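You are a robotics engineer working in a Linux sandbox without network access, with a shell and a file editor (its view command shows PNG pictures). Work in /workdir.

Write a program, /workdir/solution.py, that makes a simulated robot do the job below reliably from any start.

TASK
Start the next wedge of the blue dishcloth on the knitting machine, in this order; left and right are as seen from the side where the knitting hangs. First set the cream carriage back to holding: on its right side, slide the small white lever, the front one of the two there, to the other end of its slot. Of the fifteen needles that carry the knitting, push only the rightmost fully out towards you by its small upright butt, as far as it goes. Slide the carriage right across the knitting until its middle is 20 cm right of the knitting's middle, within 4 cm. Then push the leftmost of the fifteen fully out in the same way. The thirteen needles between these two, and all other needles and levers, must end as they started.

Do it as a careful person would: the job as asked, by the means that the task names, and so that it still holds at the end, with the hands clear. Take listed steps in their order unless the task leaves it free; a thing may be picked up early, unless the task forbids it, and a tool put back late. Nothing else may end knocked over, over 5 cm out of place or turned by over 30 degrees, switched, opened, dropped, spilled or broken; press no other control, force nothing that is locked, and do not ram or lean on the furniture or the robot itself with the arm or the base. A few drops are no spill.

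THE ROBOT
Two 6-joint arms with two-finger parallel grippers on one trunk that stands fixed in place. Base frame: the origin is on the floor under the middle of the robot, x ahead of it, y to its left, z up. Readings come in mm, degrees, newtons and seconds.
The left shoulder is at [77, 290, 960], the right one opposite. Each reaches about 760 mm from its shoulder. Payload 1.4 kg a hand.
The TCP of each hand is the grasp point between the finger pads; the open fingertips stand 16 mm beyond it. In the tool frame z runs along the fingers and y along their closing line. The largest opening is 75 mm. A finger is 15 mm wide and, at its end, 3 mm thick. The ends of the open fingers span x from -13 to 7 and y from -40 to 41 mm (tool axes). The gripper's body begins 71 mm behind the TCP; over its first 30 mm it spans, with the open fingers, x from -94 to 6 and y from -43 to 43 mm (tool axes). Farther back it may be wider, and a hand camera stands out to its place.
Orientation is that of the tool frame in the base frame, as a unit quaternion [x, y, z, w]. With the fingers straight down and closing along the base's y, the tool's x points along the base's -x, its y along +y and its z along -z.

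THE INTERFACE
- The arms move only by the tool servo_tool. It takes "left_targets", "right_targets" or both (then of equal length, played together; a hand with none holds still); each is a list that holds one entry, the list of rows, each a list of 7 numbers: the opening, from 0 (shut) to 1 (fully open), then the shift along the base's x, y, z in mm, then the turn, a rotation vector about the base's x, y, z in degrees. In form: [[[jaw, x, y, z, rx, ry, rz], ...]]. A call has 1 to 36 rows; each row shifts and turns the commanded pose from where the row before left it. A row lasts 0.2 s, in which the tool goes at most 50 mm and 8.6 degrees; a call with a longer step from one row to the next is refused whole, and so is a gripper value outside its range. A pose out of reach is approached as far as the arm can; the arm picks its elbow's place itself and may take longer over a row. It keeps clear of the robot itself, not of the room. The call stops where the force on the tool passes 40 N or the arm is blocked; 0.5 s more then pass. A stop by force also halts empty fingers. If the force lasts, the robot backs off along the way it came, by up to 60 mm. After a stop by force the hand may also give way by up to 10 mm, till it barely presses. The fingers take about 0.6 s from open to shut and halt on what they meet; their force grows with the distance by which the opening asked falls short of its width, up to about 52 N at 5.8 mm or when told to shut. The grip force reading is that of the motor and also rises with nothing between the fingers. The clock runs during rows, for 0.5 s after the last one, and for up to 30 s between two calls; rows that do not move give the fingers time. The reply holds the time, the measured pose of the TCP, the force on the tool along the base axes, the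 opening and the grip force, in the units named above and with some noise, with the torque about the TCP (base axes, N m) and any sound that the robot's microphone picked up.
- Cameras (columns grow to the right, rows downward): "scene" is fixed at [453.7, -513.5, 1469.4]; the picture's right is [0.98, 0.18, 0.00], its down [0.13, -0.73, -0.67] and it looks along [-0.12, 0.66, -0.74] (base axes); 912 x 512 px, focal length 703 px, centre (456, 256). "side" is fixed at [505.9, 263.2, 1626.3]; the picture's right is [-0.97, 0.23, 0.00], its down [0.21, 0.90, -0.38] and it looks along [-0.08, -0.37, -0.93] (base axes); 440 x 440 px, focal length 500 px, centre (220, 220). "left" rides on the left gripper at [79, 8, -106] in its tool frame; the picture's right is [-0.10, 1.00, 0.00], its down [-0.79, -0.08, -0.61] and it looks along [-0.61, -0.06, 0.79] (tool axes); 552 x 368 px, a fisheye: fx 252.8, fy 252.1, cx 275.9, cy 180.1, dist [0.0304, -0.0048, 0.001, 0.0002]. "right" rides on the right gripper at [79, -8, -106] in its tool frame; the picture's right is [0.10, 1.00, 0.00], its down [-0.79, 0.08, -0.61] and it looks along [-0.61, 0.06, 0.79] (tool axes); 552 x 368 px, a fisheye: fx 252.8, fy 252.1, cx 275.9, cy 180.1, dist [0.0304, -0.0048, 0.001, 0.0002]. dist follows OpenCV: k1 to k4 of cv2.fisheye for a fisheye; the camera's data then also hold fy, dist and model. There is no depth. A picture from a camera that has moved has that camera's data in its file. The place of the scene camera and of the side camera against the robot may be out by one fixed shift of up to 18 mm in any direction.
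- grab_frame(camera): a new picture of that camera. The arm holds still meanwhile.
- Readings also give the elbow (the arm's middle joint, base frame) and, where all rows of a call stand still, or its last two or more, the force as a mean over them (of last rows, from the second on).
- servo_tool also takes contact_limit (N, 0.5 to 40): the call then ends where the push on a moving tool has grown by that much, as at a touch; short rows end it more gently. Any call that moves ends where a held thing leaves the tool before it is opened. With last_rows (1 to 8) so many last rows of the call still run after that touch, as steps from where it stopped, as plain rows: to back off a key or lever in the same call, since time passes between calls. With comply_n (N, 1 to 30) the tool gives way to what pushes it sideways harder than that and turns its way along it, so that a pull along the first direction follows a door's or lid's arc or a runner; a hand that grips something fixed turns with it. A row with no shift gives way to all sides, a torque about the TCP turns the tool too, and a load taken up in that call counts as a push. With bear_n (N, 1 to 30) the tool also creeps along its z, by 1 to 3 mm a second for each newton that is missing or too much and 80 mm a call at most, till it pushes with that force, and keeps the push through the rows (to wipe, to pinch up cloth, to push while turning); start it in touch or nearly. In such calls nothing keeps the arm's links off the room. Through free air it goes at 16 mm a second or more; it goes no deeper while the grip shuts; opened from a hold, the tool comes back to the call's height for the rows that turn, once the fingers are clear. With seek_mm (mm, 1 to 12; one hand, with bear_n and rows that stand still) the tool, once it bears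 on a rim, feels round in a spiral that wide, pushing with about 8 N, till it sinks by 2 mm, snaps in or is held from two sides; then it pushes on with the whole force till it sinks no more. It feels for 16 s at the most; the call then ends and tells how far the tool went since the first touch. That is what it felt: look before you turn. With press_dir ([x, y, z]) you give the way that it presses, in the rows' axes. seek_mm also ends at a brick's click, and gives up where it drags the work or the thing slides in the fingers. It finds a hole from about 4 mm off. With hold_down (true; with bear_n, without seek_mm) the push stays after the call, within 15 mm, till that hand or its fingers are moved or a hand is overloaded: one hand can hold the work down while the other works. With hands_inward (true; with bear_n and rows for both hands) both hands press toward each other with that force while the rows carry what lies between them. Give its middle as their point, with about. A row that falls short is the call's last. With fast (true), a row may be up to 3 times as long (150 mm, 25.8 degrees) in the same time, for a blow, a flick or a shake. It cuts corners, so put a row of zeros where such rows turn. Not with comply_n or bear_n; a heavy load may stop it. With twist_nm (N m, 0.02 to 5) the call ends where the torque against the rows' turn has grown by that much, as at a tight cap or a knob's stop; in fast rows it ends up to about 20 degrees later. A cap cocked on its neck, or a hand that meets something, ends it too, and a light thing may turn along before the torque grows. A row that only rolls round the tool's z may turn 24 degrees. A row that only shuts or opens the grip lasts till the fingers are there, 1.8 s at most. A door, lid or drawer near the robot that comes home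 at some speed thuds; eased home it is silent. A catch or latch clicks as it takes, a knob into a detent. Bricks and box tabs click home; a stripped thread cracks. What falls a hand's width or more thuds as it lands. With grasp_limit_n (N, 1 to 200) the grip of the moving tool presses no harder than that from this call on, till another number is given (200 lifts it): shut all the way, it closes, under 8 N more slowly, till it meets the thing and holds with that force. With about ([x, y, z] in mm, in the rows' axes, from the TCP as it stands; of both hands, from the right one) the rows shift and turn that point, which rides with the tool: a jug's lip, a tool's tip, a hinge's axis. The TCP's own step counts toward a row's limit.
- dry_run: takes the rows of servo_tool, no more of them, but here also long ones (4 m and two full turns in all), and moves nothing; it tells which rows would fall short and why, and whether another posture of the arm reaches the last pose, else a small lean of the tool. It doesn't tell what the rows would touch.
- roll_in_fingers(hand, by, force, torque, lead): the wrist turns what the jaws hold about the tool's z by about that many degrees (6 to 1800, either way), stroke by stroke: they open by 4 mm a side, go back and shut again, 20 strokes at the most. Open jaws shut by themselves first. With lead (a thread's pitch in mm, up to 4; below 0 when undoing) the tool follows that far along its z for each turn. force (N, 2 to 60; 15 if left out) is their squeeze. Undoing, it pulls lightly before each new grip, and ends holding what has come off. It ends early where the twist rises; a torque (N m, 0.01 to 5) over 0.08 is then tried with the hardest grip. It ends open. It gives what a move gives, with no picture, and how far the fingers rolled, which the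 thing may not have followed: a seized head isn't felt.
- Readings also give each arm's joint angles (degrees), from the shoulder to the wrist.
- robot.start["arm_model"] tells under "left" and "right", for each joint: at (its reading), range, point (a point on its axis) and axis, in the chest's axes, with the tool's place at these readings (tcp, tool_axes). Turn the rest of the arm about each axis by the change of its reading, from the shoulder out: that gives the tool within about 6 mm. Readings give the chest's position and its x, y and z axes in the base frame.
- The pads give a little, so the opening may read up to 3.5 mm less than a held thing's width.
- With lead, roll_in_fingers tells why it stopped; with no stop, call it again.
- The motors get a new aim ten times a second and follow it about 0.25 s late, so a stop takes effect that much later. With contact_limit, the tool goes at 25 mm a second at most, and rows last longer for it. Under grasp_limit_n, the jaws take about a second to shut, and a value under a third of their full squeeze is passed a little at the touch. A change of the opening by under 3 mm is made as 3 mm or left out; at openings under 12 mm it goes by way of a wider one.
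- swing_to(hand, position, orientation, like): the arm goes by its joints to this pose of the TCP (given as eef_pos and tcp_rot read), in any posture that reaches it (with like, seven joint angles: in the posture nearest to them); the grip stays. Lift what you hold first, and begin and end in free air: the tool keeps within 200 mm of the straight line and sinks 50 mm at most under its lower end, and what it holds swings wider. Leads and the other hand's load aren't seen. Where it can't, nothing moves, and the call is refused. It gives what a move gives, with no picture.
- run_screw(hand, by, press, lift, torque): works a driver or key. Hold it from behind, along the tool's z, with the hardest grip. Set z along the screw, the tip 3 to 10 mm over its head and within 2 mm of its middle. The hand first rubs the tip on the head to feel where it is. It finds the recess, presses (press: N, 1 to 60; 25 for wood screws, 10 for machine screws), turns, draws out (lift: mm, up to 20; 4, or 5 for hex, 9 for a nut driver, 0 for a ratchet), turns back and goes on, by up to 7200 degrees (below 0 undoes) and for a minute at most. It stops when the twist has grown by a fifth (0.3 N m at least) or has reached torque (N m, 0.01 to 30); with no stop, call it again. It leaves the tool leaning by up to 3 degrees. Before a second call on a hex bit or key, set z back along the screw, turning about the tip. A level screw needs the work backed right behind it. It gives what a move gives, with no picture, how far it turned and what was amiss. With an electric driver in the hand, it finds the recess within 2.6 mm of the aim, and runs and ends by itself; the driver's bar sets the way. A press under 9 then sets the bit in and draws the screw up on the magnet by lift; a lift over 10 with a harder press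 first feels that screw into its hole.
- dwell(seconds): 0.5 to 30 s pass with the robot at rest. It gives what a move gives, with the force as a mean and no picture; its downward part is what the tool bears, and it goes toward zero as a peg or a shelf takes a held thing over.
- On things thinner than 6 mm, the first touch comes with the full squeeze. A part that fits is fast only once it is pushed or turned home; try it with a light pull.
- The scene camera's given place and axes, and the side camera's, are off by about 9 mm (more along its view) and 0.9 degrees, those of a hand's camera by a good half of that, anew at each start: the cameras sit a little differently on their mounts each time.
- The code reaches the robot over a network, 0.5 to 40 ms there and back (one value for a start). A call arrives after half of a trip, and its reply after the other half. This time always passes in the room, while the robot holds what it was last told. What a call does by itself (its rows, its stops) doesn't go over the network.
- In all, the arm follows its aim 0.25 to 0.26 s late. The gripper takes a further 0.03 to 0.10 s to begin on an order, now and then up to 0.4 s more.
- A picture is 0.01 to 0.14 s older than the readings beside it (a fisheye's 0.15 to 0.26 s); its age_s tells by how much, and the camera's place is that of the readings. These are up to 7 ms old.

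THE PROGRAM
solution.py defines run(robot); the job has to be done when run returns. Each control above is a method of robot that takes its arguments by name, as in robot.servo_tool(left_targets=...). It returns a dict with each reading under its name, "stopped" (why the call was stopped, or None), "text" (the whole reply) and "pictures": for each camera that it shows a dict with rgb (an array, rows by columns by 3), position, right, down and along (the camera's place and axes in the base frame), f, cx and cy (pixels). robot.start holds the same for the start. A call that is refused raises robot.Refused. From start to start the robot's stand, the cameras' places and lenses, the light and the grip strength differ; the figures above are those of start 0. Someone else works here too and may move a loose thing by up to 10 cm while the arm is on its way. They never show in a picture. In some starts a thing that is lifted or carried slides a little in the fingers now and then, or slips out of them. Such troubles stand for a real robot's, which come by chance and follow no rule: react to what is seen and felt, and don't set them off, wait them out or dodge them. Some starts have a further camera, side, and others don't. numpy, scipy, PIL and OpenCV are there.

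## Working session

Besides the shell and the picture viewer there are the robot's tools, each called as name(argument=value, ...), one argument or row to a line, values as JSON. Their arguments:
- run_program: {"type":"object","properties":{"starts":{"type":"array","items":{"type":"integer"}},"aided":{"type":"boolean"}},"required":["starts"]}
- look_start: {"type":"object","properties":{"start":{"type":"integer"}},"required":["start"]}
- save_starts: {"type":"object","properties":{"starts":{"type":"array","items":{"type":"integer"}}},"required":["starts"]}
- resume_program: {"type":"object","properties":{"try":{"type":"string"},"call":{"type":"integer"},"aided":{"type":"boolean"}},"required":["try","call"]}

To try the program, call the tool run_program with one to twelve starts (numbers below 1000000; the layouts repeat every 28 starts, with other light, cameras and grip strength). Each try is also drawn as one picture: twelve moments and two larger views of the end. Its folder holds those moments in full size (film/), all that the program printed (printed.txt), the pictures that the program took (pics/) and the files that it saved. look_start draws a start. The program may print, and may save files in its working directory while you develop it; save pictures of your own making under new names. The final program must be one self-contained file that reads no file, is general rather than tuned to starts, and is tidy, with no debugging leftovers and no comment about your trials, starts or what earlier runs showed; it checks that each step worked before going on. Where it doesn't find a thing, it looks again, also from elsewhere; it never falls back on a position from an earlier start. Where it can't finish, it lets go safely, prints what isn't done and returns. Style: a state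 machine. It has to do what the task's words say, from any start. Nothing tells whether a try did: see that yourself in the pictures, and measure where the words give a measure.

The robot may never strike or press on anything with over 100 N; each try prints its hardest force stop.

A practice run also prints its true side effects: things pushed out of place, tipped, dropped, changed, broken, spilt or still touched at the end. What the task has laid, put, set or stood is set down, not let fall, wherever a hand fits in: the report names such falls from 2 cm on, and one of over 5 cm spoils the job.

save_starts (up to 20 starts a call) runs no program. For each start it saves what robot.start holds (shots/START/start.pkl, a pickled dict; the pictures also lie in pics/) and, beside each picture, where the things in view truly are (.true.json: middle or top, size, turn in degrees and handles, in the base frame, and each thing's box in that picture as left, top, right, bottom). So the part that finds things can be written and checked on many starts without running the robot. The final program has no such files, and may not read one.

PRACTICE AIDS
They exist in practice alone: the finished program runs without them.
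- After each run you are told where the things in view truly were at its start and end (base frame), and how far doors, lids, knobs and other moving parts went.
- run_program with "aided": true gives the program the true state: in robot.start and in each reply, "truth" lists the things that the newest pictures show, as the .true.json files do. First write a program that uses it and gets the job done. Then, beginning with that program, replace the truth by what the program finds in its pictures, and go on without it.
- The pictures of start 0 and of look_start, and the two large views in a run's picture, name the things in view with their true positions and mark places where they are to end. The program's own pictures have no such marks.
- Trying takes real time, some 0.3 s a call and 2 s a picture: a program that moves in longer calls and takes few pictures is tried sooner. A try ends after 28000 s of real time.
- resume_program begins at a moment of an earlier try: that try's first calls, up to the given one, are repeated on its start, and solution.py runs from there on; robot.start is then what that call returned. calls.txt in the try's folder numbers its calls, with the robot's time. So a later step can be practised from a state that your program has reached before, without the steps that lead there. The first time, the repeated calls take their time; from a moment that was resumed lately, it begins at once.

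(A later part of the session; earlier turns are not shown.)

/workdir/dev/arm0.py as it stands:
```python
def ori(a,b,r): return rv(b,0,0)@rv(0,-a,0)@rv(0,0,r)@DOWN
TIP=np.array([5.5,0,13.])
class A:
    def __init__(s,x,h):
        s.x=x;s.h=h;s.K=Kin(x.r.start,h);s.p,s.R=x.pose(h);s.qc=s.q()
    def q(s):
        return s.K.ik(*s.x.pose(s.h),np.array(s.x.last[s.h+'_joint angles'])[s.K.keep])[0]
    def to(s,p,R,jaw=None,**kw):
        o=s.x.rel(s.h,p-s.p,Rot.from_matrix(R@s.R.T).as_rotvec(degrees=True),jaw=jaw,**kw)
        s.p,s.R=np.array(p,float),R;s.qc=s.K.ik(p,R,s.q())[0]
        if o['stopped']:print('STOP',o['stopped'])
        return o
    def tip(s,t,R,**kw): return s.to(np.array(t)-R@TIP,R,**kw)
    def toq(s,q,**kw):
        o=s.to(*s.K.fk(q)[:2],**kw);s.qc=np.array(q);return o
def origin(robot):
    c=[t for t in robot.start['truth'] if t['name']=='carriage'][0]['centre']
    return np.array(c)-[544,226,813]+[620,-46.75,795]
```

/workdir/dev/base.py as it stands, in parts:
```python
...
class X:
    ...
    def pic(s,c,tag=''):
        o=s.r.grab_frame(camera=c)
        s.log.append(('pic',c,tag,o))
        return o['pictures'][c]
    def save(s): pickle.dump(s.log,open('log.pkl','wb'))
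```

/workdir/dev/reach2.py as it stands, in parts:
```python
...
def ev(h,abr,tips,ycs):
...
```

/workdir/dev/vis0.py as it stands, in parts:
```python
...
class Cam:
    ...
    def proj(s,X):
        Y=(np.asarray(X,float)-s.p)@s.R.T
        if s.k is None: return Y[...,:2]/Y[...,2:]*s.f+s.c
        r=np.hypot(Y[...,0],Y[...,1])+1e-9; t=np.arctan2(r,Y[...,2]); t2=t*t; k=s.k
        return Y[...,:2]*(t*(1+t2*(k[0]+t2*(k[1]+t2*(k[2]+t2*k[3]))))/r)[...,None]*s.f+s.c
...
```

```bash
cd /workdir; cat dev/vis0.py dev/vis1.py; cat dev/e3.py; cat dev/show.py
```

```text
from scipy.optimize import least_squares, minimize
from scipy import ndimage as ndi
class Cam:
    def __init__(s,pic,R=None,p=None):
        s.pic=pic; s.rgb=pic['rgb']
        s.R=np.array([pic['right'],pic['down'],pic['along']],float) if R is None else R
        u,_,vt=np.linalg.svd(s.R); s.R=u@vt
        s.p=np.array(pic['position'],float) if p is None else p
        s.f=np.array([pic['f'],pic.get('fy',pic['f'])]); s.c=np.array([pic['cx'],pic['cy']]); s.k=pic.get('dist') if pic.get('model')=='fisheye' else None
    def moved(s,d,about=None):
        about=s.p if about is None else about
        Q=cv2.Rodrigues(np.radians(np.array(d[3:6],float)))[0]
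        return Cam(s.pic,s.R@Q.T,Q@(s.p-about)+about+d[:3])
    def proj(s,X):
        Y=(np.asarray(X,float)-s.p)@s.R.T
        if s.k is None: return Y[...,:2]/Y[...,2:]*s.f+s.c
        r=np.hypot(Y[...,0],Y[...,1])+1e-9; t=np.arctan2(r,Y[...,2]); t2=t*t; k=s.k
        return Y[...,:2]*(t*(1+t2*(k[0]+t2*(k[1]+t2*(k[2]+t2*k[3]))))/r)[...,None]*s.f+s.c
    def ray(s,uv):
        m=(np.asarray(uv,float)-s.c)/s.f
        if s.k is None: d=np.concatenate([m,np.ones_like(m[...,:1])],-1)
        else:
            td=np.linalg.norm(m,axis=-1)+1e-12; t=td.copy(); k=s.k
            for _ in range(8):
                t2=t*t; t=td/(1+t2*(k[0]+t2*(k[1]+t2*(k[2]+t2*k[3]))))
            d=np.concatenate([m*(np.sin(t)/td)[...,None],np.cos(t)[...,None]],-1)
        d=d@s.R
        return d/np.linalg.norm(d,axis=-1,keepdims=True)
    def hit(s,uv,v,ax=2):
        d=s.ray(uv); return s.p+d*((v-s.p[ax])/d[...,ax])[...,None]
    def ortho(s,xs,ys,z,img=None):
        X=np.stack(np.broadcast_arrays(xs[None,:],ys[:,None],z),-1)
        uv=s.proj(X).astype(np.float32)
        return cv2.remap(s.rgb if img is None else img,uv[...,0],uv[...,1],cv2.INTER_CUBIC)
def loadpics(run,cam):
    import glob
    L=pickle.load(open(glob.glob(f'runs/{run}*')[0]+'/log.pkl','rb'))
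    return [e[3]['pictures'][cam] for e in L if e[0]=='pic' and e[1]==cam]
def grid_show(ims,xs,ys,name,cols=None,step=10):
    out=[]
    for im in ims:
        im=np.ascontiguousarray(im[:,:,::-1])
        for x in range(int(np.ceil(min(xs)/step)*step),int(max(xs)),step):
            u=int(round(np.argmin(abs(xs-x)))); cv2.line(im,(u,0),(u,10),(0,0,255)); 
            if x%(2*step)==0: cv2.putText(im,str(x),(u-12,24),0,.4,(0,0,255))
        for y in range(int(np.ceil(min(ys)/step)*step),int(max(ys)),step):
            v=int(round(np.argmin(abs(ys-y)))); cv2.line(im,(0,v),(10,v),(0,0,255))
            if y%(2*step)==0: cv2.putText(im,str(y),(12,v+4),0,.4,(0,0,255))
        out.append(im)
    cols=cols or len(out)
    while len(out)%cols: out.append(np.zeros_like(out[0]))
    cv2.imwrite(name,np.vstack([np.hstack(out[i:i+cols]) for i in range(0,len(out),cols)]))
PITCH=6.5
STRIP=np.array([-56.7,0,1.3])
def valid_mask(cam):
    g=cam.rgb.astype(np.float32).mean(2)
    return g
def slot_field(cam,xs,ys):
    g=np.log(cam.ortho(xs,ys,0.).astype(np.float32)[...,:2].mean(2)+8)
    X=np.stack(np.broadcast_arrays(xs[None,:],ys[:,None],0.),-1)
    uv=cam.proj(X); h,w=cam.rgb.shape[:2]
    ok=(uv[...,0]>2)&(uv[...,0]<w-3)&(uv[...,1]>2)&(uv[...,1]<h-3)
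    dy=ys[1]-ys[0];dx=xs[1]-xs[0]
    hp=ndi.gaussian_filter1d(g,3/dy,axis=0)-g
    sm=lambda a: ndi.gaussian_filter(a,(5/dy,2.5/dx),mode='constant')
    Z=sm(hp*np.exp(-2j*np.pi*ys/PITCH)[:,None])
    coh=np.abs(Z)/np.sqrt(sm(hp*hp)*sm(np.ones_like(hp))+1e-5)
    ok=ndi.minimum_filter(ok,(int(16/dy),int(6/dx)))
    return X,Z,coh*ok
def plane_jac(cam,X,about):
    # how the rectified position of the pixel now at X moves for a small camera move
    v=X-cam.p; J=[]
    for k in range(6):
        e=np.eye(3)[k%3]
        d=np.broadcast_to(e,X.shape) if k<3 else np.cross(e,X-about)*np.pi/180
        J.append(d-v*(d[...,2:]/v[...,2:]))
    return np.stack(J,-1)
def tealness(rgb):
    a=np.log(rgb.astype(np.float32)+10)
    return (a[...,1]+a[...,2])/2-a[...,0]
def strip_points(cam,ys,reach):
    xs=STRIP[0]+np.arange(-reach-8,reach+8.01,.25)
    o=cam.ortho(xs,ys,STRIP[2]).astype(np.float32)
    r=np.log(o[...,0]+10); t=tealness(o)
    box=lambda a,w: ndi.uniform_filter1d(a,int(w/.25)|1,axis=1)
    c=box(t,6);sc=c-np.maximum(np.roll(c,28,1),np.roll(c,-28,1)); sc[:,:32]=sc[:,-32:]=-1
    i=sc.argmax(1); P=[]
    gr=ndi.gaussian_filter1d(o[...,0],2,axis=1,order=1)
    for k,j in enumerate(i):
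        if sc[k,j]<.2: continue
        wa=np.clip(-gr[k,j-24:j-5],0,None)**3; wb=np.clip(gr[k,j+6:j+25],0,None)**3
        if wa.sum()<=0 or wb.sum()<=0: continue
        a=wa@xs[j-24:j-5]/wa.sum(); b=wb@xs[j+6:j+25]/wb.sum()
        P.append([(a+b)/2,ys[k],STRIP[2],b-a])
    return np.array(P).reshape(-1,4)
def fit_bed(cam,verbose=False,coarse=True,span=110):
    for it in range(9):
        yc=np.clip(cam.hit(cam.c+[0,-40],0)[1],cam.p[1]-60,cam.p[1]+60) if it==0 else yc
        W=min(span,50+15*it)
        xs=np.arange(-49,-4.,1.); ys=yc+np.arange(-W,W,.5)
        X,Z,coh=slot_field(cam,xs,ys); about=np.array([-30,yc,0.])
        J=plane_jac(cam,X,about)[...,1,:]
        k=PITCH/(2*np.pi)
        A=[];b=[];w=[]
        if it<3:
            for sl0,sl1,d in ((np.s_[:-8:4,::3],np.s_[8::4,::3],4),(np.s_[::4,:-4:3],np.s_[::4,4::3],4)):
                A.append(((J[sl1]-J[sl0])/d).reshape(-1,6)); b.append((np.angle(Z[sl1]*Z[sl0].conj())*k/d).ravel()); w.append((np.minimum(coh[sl0],coh[sl1])>.35).ravel()/.03)
        else:
            s=np.s_[::8,::4]; good=coh[s]>.35
            m=np.angle((Z[s]/(np.abs(Z[s])+1e-9)*good).sum())
            A.append(J[s].reshape(-1,6)); b.append(((np.angle(Z[s]*np.exp(-1j*m))+m)*k).ravel()); w.append(good.ravel()/.15)
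        S=strip_points(cam,yc+np.arange(-W-20,W+20,4.),25 if it<2 else 5)
        if len(S):
            A.append(plane_jac(cam,S[:,:3],about)[:,0]); b.append(STRIP[0]-S[:,0]); w.append(np.full(len(S),1/(.15 if it>=3 else 1.)))
        A=np.vstack(A);b=np.concatenate(b);w=np.concatenate(w);A=A[w>0];b=b[w>0];w=w[w>0]
        ww=w.copy()
        for _ in range(6):
            d=np.linalg.solve((A.T*ww**2)@A+np.diag([.01,.01,.01,.1,.1,.1]),(A.T*ww**2)@b)
            r=(b-A@d)*w; ww=w/np.sqrt(1+(r/1.5)**2)**2
        cam=cam.moved(d,about)
        if verbose: print(it,np.round(d,2),len(b),len(S),'med',np.median(abs(r)).round(2),'inl',(abs(r)<2).mean().round(2),'w',np.median(S[:,3]).round(2))
    return cam
def run(robot):
    np.set_printoptions(precision=2)
    x=X(robot);a=A(x,'right');O=origin(robot)
    R=ori(24,10,-75)
    a.tip(O+[-200,-60,130],R)
    x.pic('right','far')
    a.tip(O+[-45,-20,70],R)
    x.pic('right','open')
    a.tip(O+[-40,-20,40],R)
    x.pic('right','open')
    a.tip(O+[-40,-20,40],R,jaw=0,rest=5)
    x.pic('right','shut')
    a.tip(O+[-10,-20,40],R)
    x.pic('right','shut')
    rec=[]
    q0=a.qc.copy()
    for j,st in enumerate([.1,.25,.25,.2,.2,.2]):
        for k,sg in enumerate([1]*7+[-1]*14+[1]*7):
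            q=a.qc.copy();q[j]+=sg*st;o=a.toq(q,rest=0)
            rec.append((j,q-q0,a.q()-q0,o['right_wrist_force']))
            if k in(6,20): x.pic('right',f'j{j}')
    pickle.dump(rec,open('rec.pkl','wb'))
    R2=ori(30,40,-45)
    a.tip(O+[-60,40,80],R2)
    x.pic('right','lever')
    a.tip(O+[-70,120,60],R2)
    x.pic('right','lever')
    a.tip(O+[-80,150,35],R2)
    x.pic('right','lever');x.pic('scene')
    a.tip(O+[-80,140,45],ori(30,40,0))
    x.pic('right','lever')
    a.tip(O+[-70,110,65],ori(30,30,70))
    x.pic('right','lever')
    a.tip(O+[-250,-50,150],ori(20,0,0))
    x.save()
import sys,pickle,cv2,numpy as np,glob
# usage: show.py run cam scale cols [idx...]
run,cam,sc,cols=sys.argv[1],sys.argv[2],float(sys.argv[3]),int(sys.argv[4])
fs=sorted(glob.glob(glob.glob(f'runs/{run}*')[0]+f'/pics/*_{cam}.png'))
if len(sys.argv)>5: fs=[fs[int(i)] for i in sys.argv[5:]]
ims=[]
for f in fs:
    im=cv2.resize(cv2.imread(f),None,fx=sc,fy=sc,interpolation=cv2.INTER_CUBIC if sc>1 else cv2.INTER_AREA)
    cv2.putText(im,f.split('/')[-1],(5,20),0,.6,(0,255,255),1); ims.append(im)
while len(ims)%cols: ims.append(np.zeros_like(ims[0]))
cv2.imwrite(f'view/{cam}.png',np.vstack([np.hstack(ims[i:i+cols]) for i in range(0,len(ims),cols)]))
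print(len(fs))
```

View /workdir/start0/pics/000_scene.png

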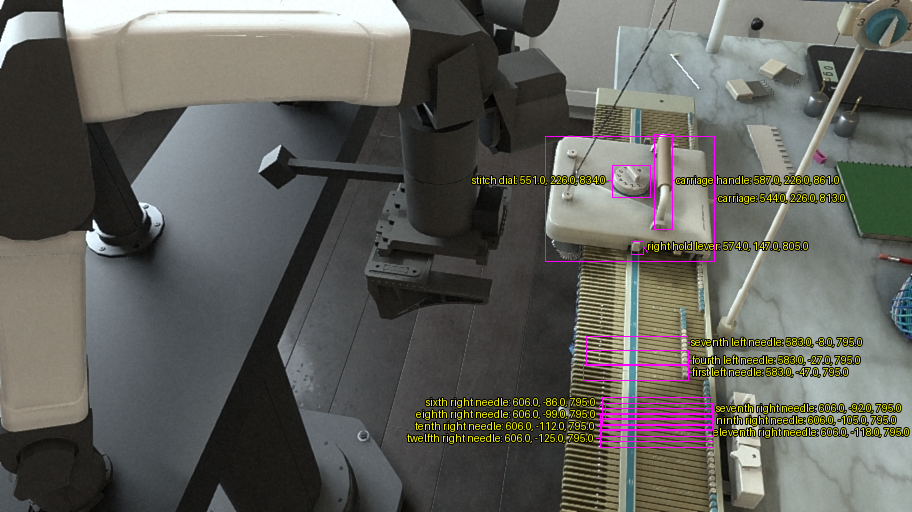

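```bash
cd /workdir; python dev/show.py 005_start0 right 1.3 2 0 1 2 3 4 5; ls runs/005_start0/pics; cat dev/clear.py; cat dev/reach2.py
```

```text
6
000_left.json
000_left.png
000_right.json
000_right.png
000_scene.json
000_scene.png
000_side.json
000_side.png
002_right.json
002_right.png
005_right.json
005_right.png
007_right.json
007_right.png
009_right.json
009_right.png
011_right.json
011_right.png
020_right.json
020_right.png
037_right.json
037_right.png
054_right.json
054_right.png
071_right.json
071_right.png
088_right.json
088_right.png
105_right.json
105_right.png
122_right.json
122_right.png
139_right.json
139_right.png
156_right.json
156_right.png
173_right.json
173_right.png
190_right.json
190_right.png
206_right.json
206_right.png
216_right.json
216_right.png
219_right.json
219_right.png
221_right.json
221_right.png
222_scene.json
222_scene.png
224_right.json
224_right.png
226_right.json
226_right.png
def ori(a,b,r): return rv(b,0,0)@rv(0,-a,0)@rv(0,0,r)@DOWN
TIP=np.array([5.5,0,13.])
def body_points(K,q,h):
    p,R,P,A=K.fk(q); sg=1 if h=='left' else -1
    T=[]
    for z in np.linspace(-62,-10,7):
        xm=-6-.87*(13-z) if z>-40 else -52-1.6*(-40-z)
        w=6+(-12-z)*13/43
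        for x in np.linspace(xm,5.5,5):
            for y in(-w,w):T.append([x,y,z,0])
    for z in(-68,-85):
        for x in np.linspace(-94,6,8):
            for y in np.linspace(-43,43,7):T.append([x,y,z,0])
    for z in(-100,-120,-140,-160):T.append([-44,0,z,31])
    n0=len(T)
    for x in np.linspace(-10,75,8):T.append([x,8*sg,-106,6])
    T.append([85,8*sg,-114,17])
    T=np.array(T,float);W=np.c_[T[:,:3]@R.T+p,T[:,3]]
    names=['hand']*n0+['cam']*(len(T)-n0)
    c=P[4]-A[4]*((P[4]-P[5])@A[4]); out=(P[4]-c)/np.linalg.norm(P[4]-c)
    E=[[*(c+out*t),36] for t in(55,70)]+[[*P[3],40],[*((P[3]+P[4])/2),35]]
    names+=['m5']*2+['wrist']*2
    up=np.cross(A[2],P[3]-P[2]);up/=np.linalg.norm(up);up*=np.sign(up[2])
    e=P[2]+up*0
    for t in np.linspace(0,1,10):E.append([*(P[3]+(e+up*55-P[3])*t),35]);names.append('fore')
    return np.vstack([W,E]),names
def segd(X,a,b):
    a=np.array(a,float);b=np.array(b,float);t=np.clip((X-a)@(b-a)/((b-a)@(b-a)),0,1);return np.linalg.norm(X-a-t[:,None]*(b-a),axis=1)
def boxd(X,lo,hi):
    d=np.maximum(np.array(lo)-X,X-np.array(hi));return np.linalg.norm(np.maximum(d,0),axis=1)+np.minimum(d.max(1),0)
def clearance(K,q,h,O,yc):
    W,names=body_points(K,q,h);X=W[:,:3]-O;r=W[:,3]
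    D={'mast':segd(X,[58,84,-10],[58,84,400])-5,'yarn':np.minimum(segd(X,[-89,84,414],[-140,yc,40]),segd(X,[-89,84,414],[58,84,400])),
       'car':boxd(X,[-172,yc-99,0],[28,yc+99,36]),'handle':np.minimum(segd(X,[-33,yc-75,68],[-33,yc+75,68])-9,segd(X,[-69,yc,30],[-69,yc,35])-22),
       'bed':boxd(X,[-125,-500,-50],[31,500,6]),'counter':boxd(X,[40,-115,-20],[75,-15,30])}
    return {k:(round(float((v-r).min())),names[int((v-r).argmin())]) for k,v in D.items()}
exec(open('dev/base.py').read());exec(open('dev/kin.py').read());exec(open('dev/clear.py').read())
import itertools,sys
st=pickle.load(open('shots/0/start.pkl','rb'))
K={h:Kin(st,h) for h in('left','right')}
OS=[np.array([620,-46.75,795]),np.array([570,3.25,795]),np.array([570,-46.75,795])]
def ev(h,abr,tips,ycs):
    R=ori(*abr);res={};mg=np.full(6,999.);qs=[]
    for O in OS:
        for tip,yc in zip(tips,ycs):
            sg=1 if h=='right' else -1
            q,e=K[h].ik(O+tip-R@TIP,R,[25,70,40,30,90,np.clip(25-sg*abr[2],-110,110)])
            if e>1:return None
            mg=np.minimum(mg,K[h].margin(q));qs.append(q)
            for k,v in clearance(K[h],q,h,O,yc).items():
                if k not in res or v[0]<res[k][0]:res[k]=v
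    return res,mg.round(),qs[0].round()
if __name__=='__main__':
  print('needle1')
  for abr in itertools.product((20,25,30),(0,8,16),(-75,-88)):
    print(abr,ev('right',abr,[[10,2,1],[-45,2,1],[10,2,40]],[273]*3))
  print('needle15')
  for abr in itertools.product((20,25,30),(0,-8,-16),(75,88)):
    print(abr,ev('left',abr,[[10,89,1],[-45,89,1],[10,89,40]],[-155]*3))
  print('lever')
  out=[]
  for h in('right','left'):
   for abr in itertools.product((20,30,40,50,60),(0,15,30,45),(-90,-60,-30,0,30,60,90,120)):
    r=ev(h,abr,[[-75,168,22],[-48,168,22]],[273]*2)
    if r and r[1].min()>8: out.append((min(v[0] for k,v in r[0].items()),h,abr,r))
  for o in sorted(out,key=lambda o:-o[0])[:40]:print(o)
```

View /workdir/view/right.png

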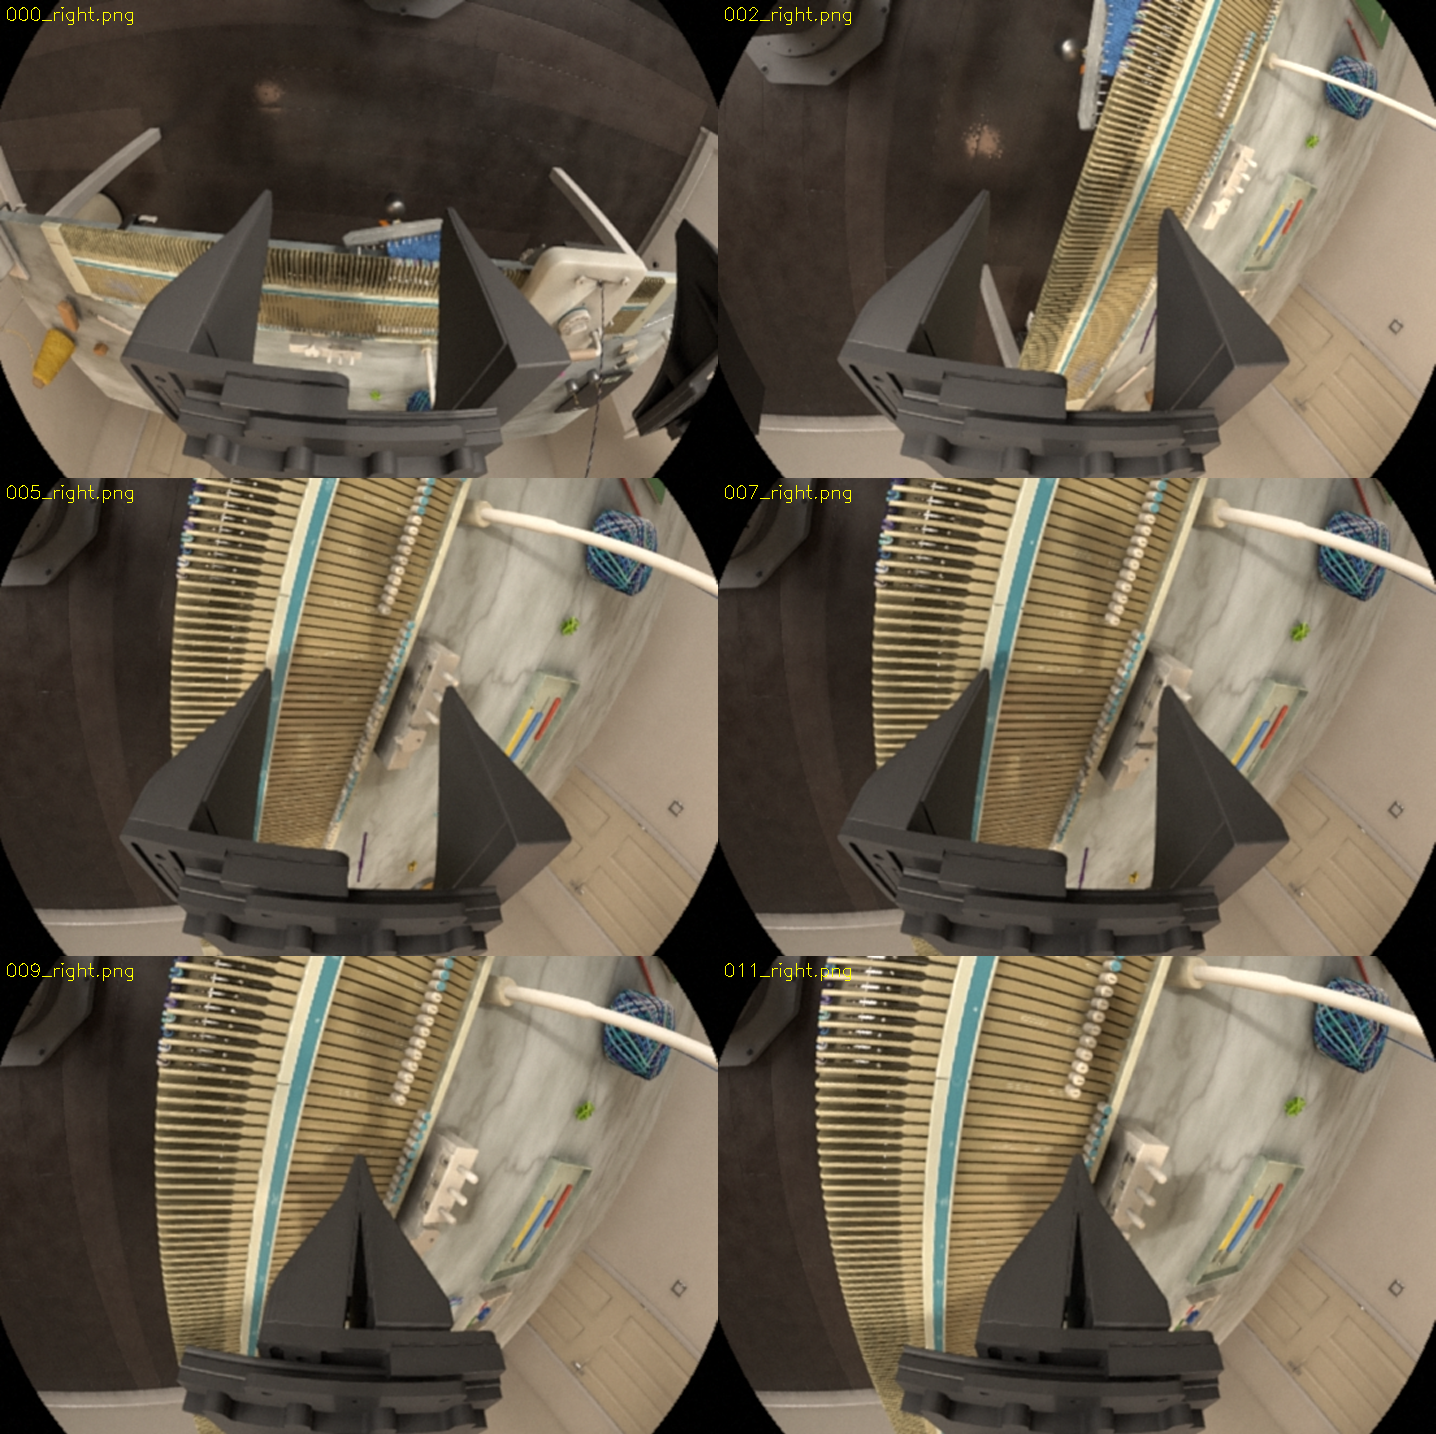

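```bash
cd /workdir; cat > dev/an9.py <<'E'
exec(open('dev/base.py').read());exec(open('dev/vis0.py').read())
ims=[]
for s in range(0,20):
    st=pickle.load(open(f'shots/{s}/start.pkl','rb'))
    h='right'
    c=Cam(st['pictures'][h]);p=np.array(st[h+'_eef_pos']);R=Rot.from_quat(st[h+'_tcp_rot']).as_matrix()
    if s<6: print(s,(c.p-p)@R,np.round(c.R@R,3).ravel().tolist(),c.f,c.c,c.k)
    im=c.rgb.copy()
    for y in(-37.5,37.5):
        u=c.proj(p+R@[5.5,y,13]);cv2.circle(im,tuple(np.round(u).astype(int)),1,(255,0,0),-1)
    ims.append(im[110:330,100:450,::-1])
cv2.imwrite('view/a.png',np.vstack([np.hstack(ims[i:i+4]) for i in range(0,20,4)]))
E
python dev/an9.py
```

```text
0 [  80.6   -8.  -106. ] [0.097, 0.995, 0.0, -0.786, 0.077, -0.613, -0.61, 0.059, 0.79] [252.8 252.1] [275.9 180.1] [ 0. -0.  0.  0.]
1 [  79.6   -8.7 -106. ] [0.098, 0.995, -0.001, -0.786, 0.077, -0.613, -0.61, 0.061, 0.79] [252.8 252.1] [275.9 180.1] [ 0. -0.  0.  0.]
2 [  79.    -8.3 -106.1] [0.097, 0.995, 0.0, -0.788, 0.077, -0.611, -0.608, 0.059, 0.791] [252.8 252.1] [275.9 180.1] [ 0. -0.  0.  0.]
3 [  80.3   -8.4 -106.1] [0.099, 0.995, 0.001, -0.787, 0.079, -0.612, -0.609, 0.06, 0.791] [252.8 252.1] [275.9 180.1] [ 0. -0.  0.  0.]
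4 [  78.6   -7.4 -106.2] [0.096, 0.995, 0.002, -0.788, 0.077, -0.611, -0.609, 0.057, 0.791] [252.8 252.1] [275.9 180.1] [ 0. -0.  0.  0.]
5 [  78.9   -7.  -106.1] [0.097, 0.995, 0.0, -0.788, 0.077, -0.611, -0.608, 0.059, 0.792] [252.8 252.1] [275.9 180.1] [ 0. -0.  0.  0.]
```

View /workdir/view/a.png

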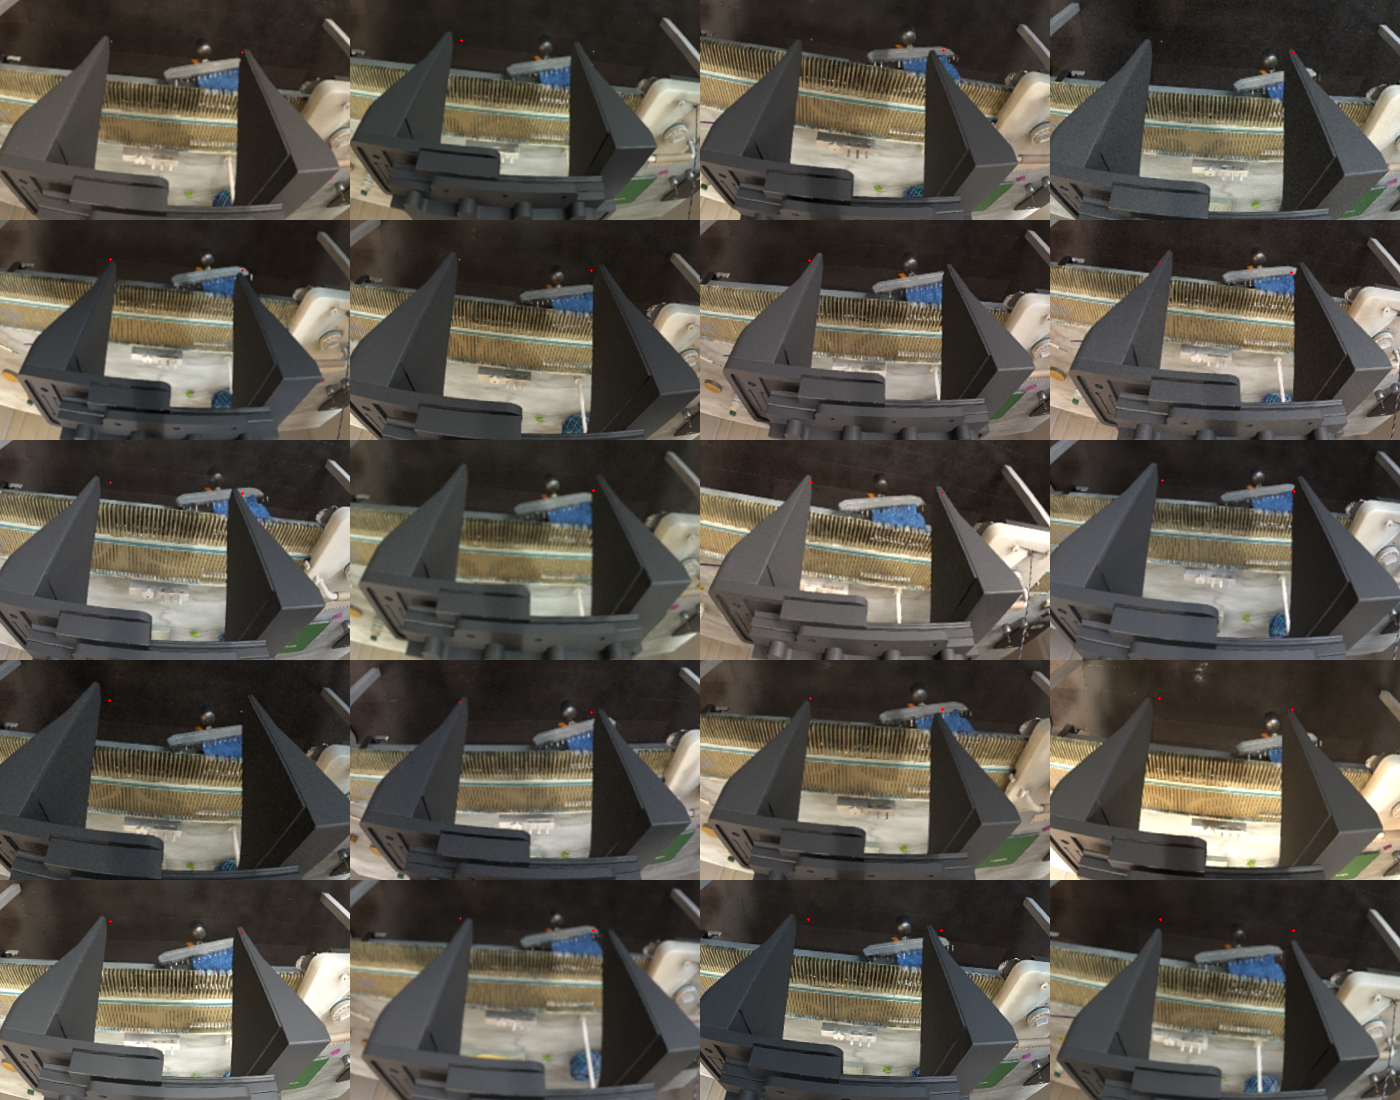

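```bash
cd /workdir; python dev/show.py 005_start0 right 1.4 2 -5 -4 -3 -2 -1 0
```

```text
6
```

View /workdir/view/right.png

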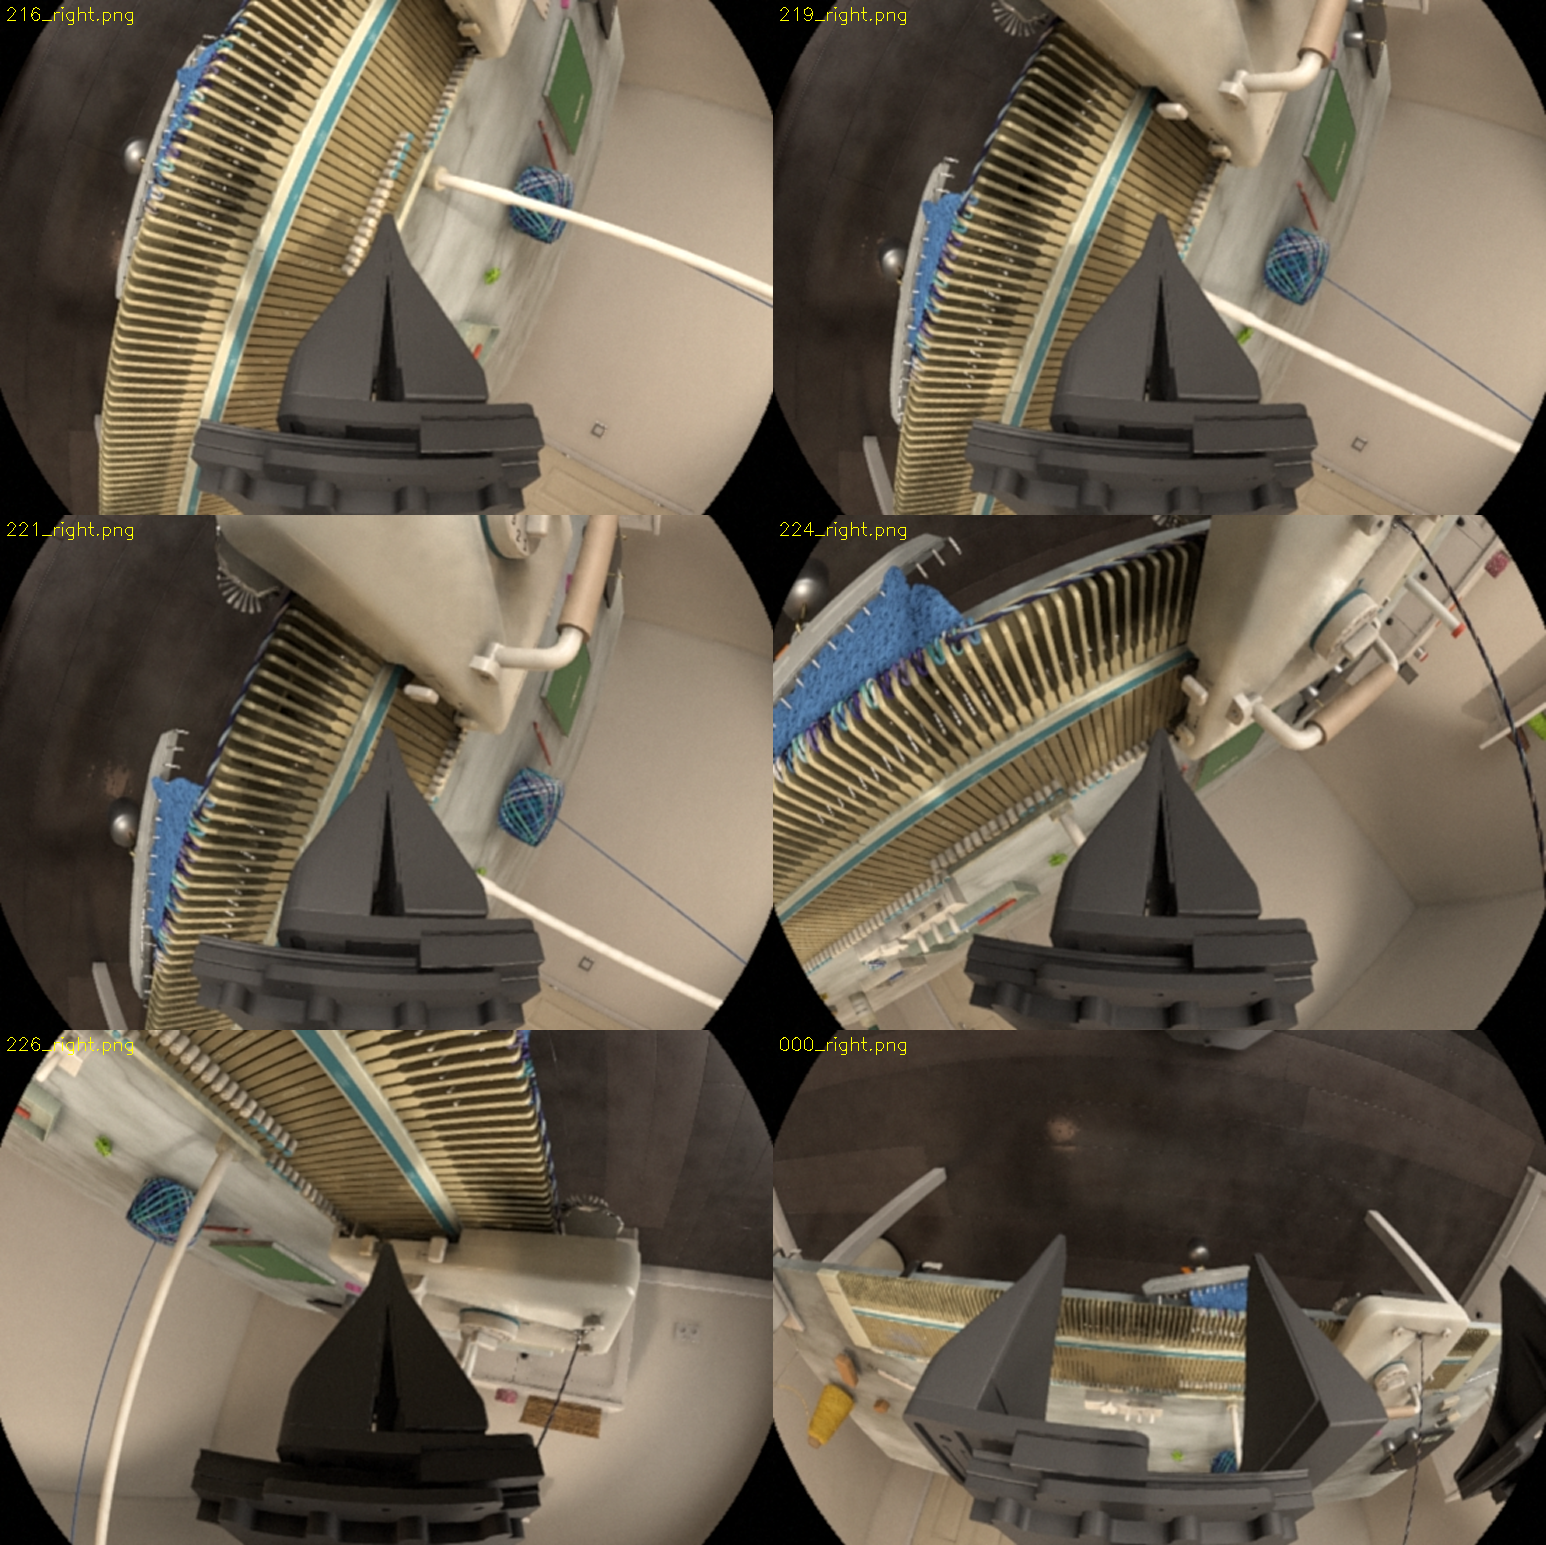

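```bash
cd /workdir; cat > dev/reach3.py <<'E'
src=open('dev/reach2.py').read().split("if __name__")[0];exec(src)
ys=[273,200,100,0,-80,-155,-175]
for abr in itertools.product((15,25,35),(-30,-45),(0,30,60)):
    print(abr,ev('left',abr,[[-110,y+100,20] for y in ys]+[[-110,430,70]],ys+[273]))
print(ev('left',(24,-10,75),[[-30,460,50]],[273]))
E
python dev/reach3.py; python - <<'E'
import json
for s in (0,):
    t=json.load(open(f'/workdir/shots/{s}/pics/000_scene.true.json'))
    for o in (t if isinstance(t,list) else t.get('things',t)):
        if 'needle' not in o['name'] or 'first left' in o['name']: print(o)
E
```

```text
(15, -30, 0) ({'mast': (69, 'm5'), 'yarn': (20, 'wrist'), 'car': (10, 'hand'), 'handle': (50, 'hand'), 'bed': (31, 'hand'), 'counter': (99, 'hand')}, array([119.,  48.,  34.,  20.,  55.,  71.]), array([-15.,  49.,  75.,  48.,  58.,  -8.]))
(15, -30, 30) ({'mast': (77, 'm5'), 'yarn': (33, 'm5'), 'car': (10, 'hand'), 'handle': (68, 'hand'), 'bed': (29, 'hand'), 'counter': (101, 'hand')}, array([116.,  54.,  50.,  20.,  55.,  42.]), array([-17.,  50.,  75.,  48.,  57.,  19.]))
(15, -30, 60) ({'mast': (97, 'm5'), 'yarn': (40, 'm5'), 'car': (12, 'hand'), 'handle': (80, 'hand'), 'bed': (21, 'hand'), 'counter': (108, 'hand')}, array([113.,  60.,  62.,  21.,  55.,  12.]), array([-20.,  49.,  80.,  45.,  57.,  46.]))
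(15, -45, 0) ({'mast': (81, 'm5'), 'yarn': (52, 'm5'), 'car': (13, 'hand'), 'handle': (59, 'hand'), 'bed': (26, 'hand'), 'counter': (93, 'hand')}, array([115.,  55.,  42.,   5.,  41.,  67.]), array([-19.,  56.,  68.,  55.,  43., -12.]))
(15, -45, 30) ({'mast': (82, 'hand'), 'yarn': (72, 'm5'), 'car': (14, 'hand'), 'handle': (75, 'hand'), 'bed': (20, 'hand'), 'counter': (91, 'hand')}, array([113.,  53.,  42.,   4.,  41.,  38.]), array([-21.,  59.,  68.,  55.,  43.,  15.]))
(15, -45, 60) ({'mast': (101, 'm5'), 'yarn': (65, 'cam'), 'car': (16, 'hand'), 'handle': (84, 'hand'), 'bed': (-5, 'hand'), 'counter': (105, 'hand')}, array([110.,  55.,  50.,   7.,  41.,   7.]), array([-23.,  58.,  73.,  52.,  43.,  42.]))
(25, -30, 0) ({'mast': (107, 'hand'), 'yarn': (-9, 'm5'), 'car': (8, 'hand'), 'handle': (59, 'hand'), 'bed': (29, 'hand'), 'counter': (121, 'hand')}, array([117.,  60.,  59.,  38.,  51.,  68.]), array([-16.,  40.,  93.,  28.,  57.,  -3.]))
(25, -30, 30) ({'mast': (100, 'hand'), 'yarn': (14, 'm5'), 'car': (10, 'hand'), 'handle': (73, 'hand'), 'bed': (29, 'hand'), 'counter': (122, 'hand')}, array([114.,  63.,  56.,  37.,  50.,  39.]), array([-18.,  42.,  93.,  28.,  56.,  24.]))
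(25, -30, 60) ({'mast': (122, 'hand'), 'yarn': (32, 'm5'), 'car': (11, 'hand'), 'handle': (84, 'hand'), 'bed': (21, 'hand'), 'counter': (129, 'hand')}, array([111.,  66.,  51.,  39.,  50.,   9.]), array([-21.,  42.,  97.,  25.,  55.,  51.]))
(25, -45, 0) ({'mast': (107, 'hand'), 'yarn': (37, 'm5'), 'car': (12, 'hand'), 'handle': (67, 'hand'), 'bed': (25, 'hand'), 'counter': (114, 'hand')}, array([113.,  64.,  55.,  25.,  38.,  63.]), array([-20.,  46.,  88.,  31.,  42.,  -3.]))
(25, -45, 30) ({'mast': (104, 'hand'), 'yarn': (61, 'm5'), 'car': (14, 'hand'), 'handle': (79, 'hand'), 'bed': (22, 'hand'), 'counter': (113, 'hand')}, array([110.,  64.,  53.,  25.,  38.,  34.]), array([-23.,  49.,  88.,  31.,  41.,  24.]))
(25, -45, 60) ({'mast': (119, 'hand'), 'yarn': (77, 'cam'), 'car': (15, 'hand'), 'handle': (87, 'hand'), 'bed': (2, 'hand'), 'counter': (125, 'hand')}, array([108.,  65.,  48.,  27.,  38.,   3.]), array([-24.,  49.,  92.,  28.,  41.,  51.]))
(35, -30, 0) ({'mast': (128, 'hand'), 'yarn': (-4, 'm5'), 'car': (6, 'hand'), 'handle': (67, 'hand'), 'bed': (28, 'hand'), 'counter': (139, 'hand')}, array([115.,  66.,  46.,  56.,  47.,  66.]), array([-16.,  33., 108.,   8.,  56.,   3.]))
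(35, -30, 30) ({'mast': (122, 'hand'), 'yarn': (19, 'm5'), 'car': (8, 'hand'), 'handle': (78, 'hand'), 'bed': (27, 'hand'), 'counter': (139, 'hand')}, array([112.,  68.,  44.,  55.,  46.,  37.]), array([-19.,  35., 108.,   7.,  55.,  30.]))
(35, -30, 60) ({'mast': (140, 'hand'), 'yarn': (43, 'm5'), 'car': (10, 'hand'), 'handle': (88, 'hand'), 'bed': (21, 'hand'), 'counter': (147, 'hand')}, array([110.,  69.,  40.,  57.,  45.,   7.]), array([-21.,  36., 111.,   4.,  54.,  58.]))
(35, -45, 0) ({'mast': (128, 'hand'), 'yarn': (40, 'm5'), 'car': (11, 'hand'), 'handle': (73, 'hand'), 'bed': (23, 'hand'), 'counter': (134, 'hand')}, array([111.,  68.,  43.,  47.,  34.,  60.]), array([-21.,  39., 105.,   7.,  42.,   7.]))
(35, -45, 30) ({'mast': (126, 'hand'), 'yarn': (64, 'm5'), 'car': (12, 'hand'), 'handle': (84, 'hand'), 'bed': (23, 'hand'), 'counter': (134, 'hand')}, array([109.,  67.,  42.,  46.,  34.,  31.]), array([-23.,  42., 104.,   6.,  41.,  34.]))
(35, -45, 60) ({'mast': (139, 'hand'), 'yarn': (84, 'm5'), 'car': (14, 'hand'), 'handle': (90, 'hand'), 'bed': (7, 'hand'), 'counter': (145, 'hand')}, array([107.,  67.,  38.,  47.,  34.,   0.]), array([-25.,  44., 107.,   3.,  40.,  62.]))
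({'mast': (339, 'cam'), 'yarn': (159, 'cam'), 'car': (98, 'hand'), 'handle': (106, 'hand'), 'bed': (60, 'hand'), 'counter': (448, 'cam')}, array([118.,  64.,  58.,  41.,  68.,  60.]), array([-22.,  54.,  60.,  47.,  73.,  58.]))
{'name': 'right hold lever', 'centre': [574.0, 147.0, 805.0], 'handles': [[561.0, 121.0, 820.0]], 'moves': 'slides', 'axis': [-1.0, 0.0, 0.0], 'now': 13.0, 'shut_open': [0.0, 13.0], 'box': [631, 241, 643, 254]}
{'name': 'first left needle', 'centre': [583.0, -47.0, 795.0], 'handles': [[620.0, -47.0, 800.0]], 'moves': 'slides', 'axis': [-1.0, 0.0, 0.0], 'now': 22.2, 'shut_open': [0.0, 70.0], 'box': [583, 364, 688, 380]}
{'name': 'carriage', 'centre': [544.0, 226.0, 813.0], 'handles': [[448.0, 226.0, 817.0]], 'moves': 'slides', 'axis': [0.0, -1.0, 0.0], 'now': -276.0, 'shut_open': [-440.0, 440.0], 'box': [545, 136, 714, 261]}
{'name': 'stitch dial', 'centre': [551.0, 226.0, 834.0], 'handles': [[551.0, 226.0, 845.0]], 'moves': 'turns', 'axis': [0.0, 0.0, 1.0], 'pivot': [551.0, 226.0, 830.0], 'now': 120.0, 'shut_open': [0.0, 240.0], 'box': [612, 165, 650, 197]}
{'name': 'knitting', 'centre': [507.0, -2.0, 756.0], 'corners': [[508.0, -53.0, 745.0], [508.0, 46.0, 781.0], [506.0, 45.0, 775.0], [508.0, -53.0, 745.0]], 'top_z': 781.0, 'own_corners': [[499.0, 25.0, 718.0], [508.0, -53.0, 745.0], [508.0, -50.0, 781.0], [508.0, 46.0, 781.0]], 'lies_open': 0.2}
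{'name': 'carriage handle', 'centre': [587.0, 226.0, 861.0], 'handles': [[587.0, 226.0, 867.0]], 'moves': 'turns', 'axis': [0.0, 1.0, 0.0], 'pivot': [587.0, 226.0, 831.0], 'now': 0.0, 'shut_open': [0.0, 80.0], 'box': [654, 134, 672, 229]}
{'name': 'cast-on comb', 'centre': [506.0, -30.0, 720.0], 'size': [168.0, 9.0, 56.0], 'yaw': -90.0, 'tilt': 22, 'foot_top_z': [662.0, 778.0]}
```

```bash
cd /workdir; cat > dev/e4.py <<'E'
def run(robot):
    np.set_printoptions(precision=2)
    x=X(robot);a=A(x,'right');b=A(x,'left');O=origin(robot)
    print('O',O)
    b.to(np.array([300,380,1000.]),ori(10,0,0))
    R=ori(24,10,-75)
    a.tip([400,-120,930],R)
    x.pic('right','far')
    a.tip(O+[-35,-50,60],R)
    x.pic('right','open')
    a.tip(O+[-30,-30,40],R)
    x.pic('right','open')
    a.tip(O+[-30,-30,40],R,jaw=0,rest=5)
    x.pic('right','shut')
    a.tip(O+[-15,-15,35],R)
    x.pic('right','shut')
    a.tip(O+[-50,-15,70],R)
    R2=ori(30,40,-45)
    a.tip(O+[-70,90,70],R2)
    x.pic('right','lever')
    a.tip(O+[-75,130,50],R2)
    x.pic('right','lever')
    a.tip(O+[-80,148,38],R2)
    x.pic('right','lever')
    a.tip(O+[-100,60,90],R2)
    a.tip(O+[-250,-150,150],ori(20,0,0))
    R3=ori(28,-42,25)
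    b.tip(O+[-170,450,130],R3)
    x.pic('left','far')
    b.tip(O+[-110,450,70],R3)
    x.pic('left','open')
    b.tip(O+[-110,430,50],R3,jaw=0,rest=5)
    x.pic('left','shut')
    b.tip(O+[-110,405,35],R3)
    x.pic('left','shut')
    b.tip(O+[-80,450,80],R3)
    R4=ori(24,-10,75)
    b.tip(O+[-30,450,60],R4)
    x.pic('left','shut')
    b.tip(O+[-35,440,50],R4,jaw=1,rest=5)
    x.pic('left','open')
    b.tip(O+[-200,450,150],R4)
    x.save()
E
cat dev/base.py dev/kin.py dev/arm0.py dev/e4.py > solution.py
```

```text
(no output)
```

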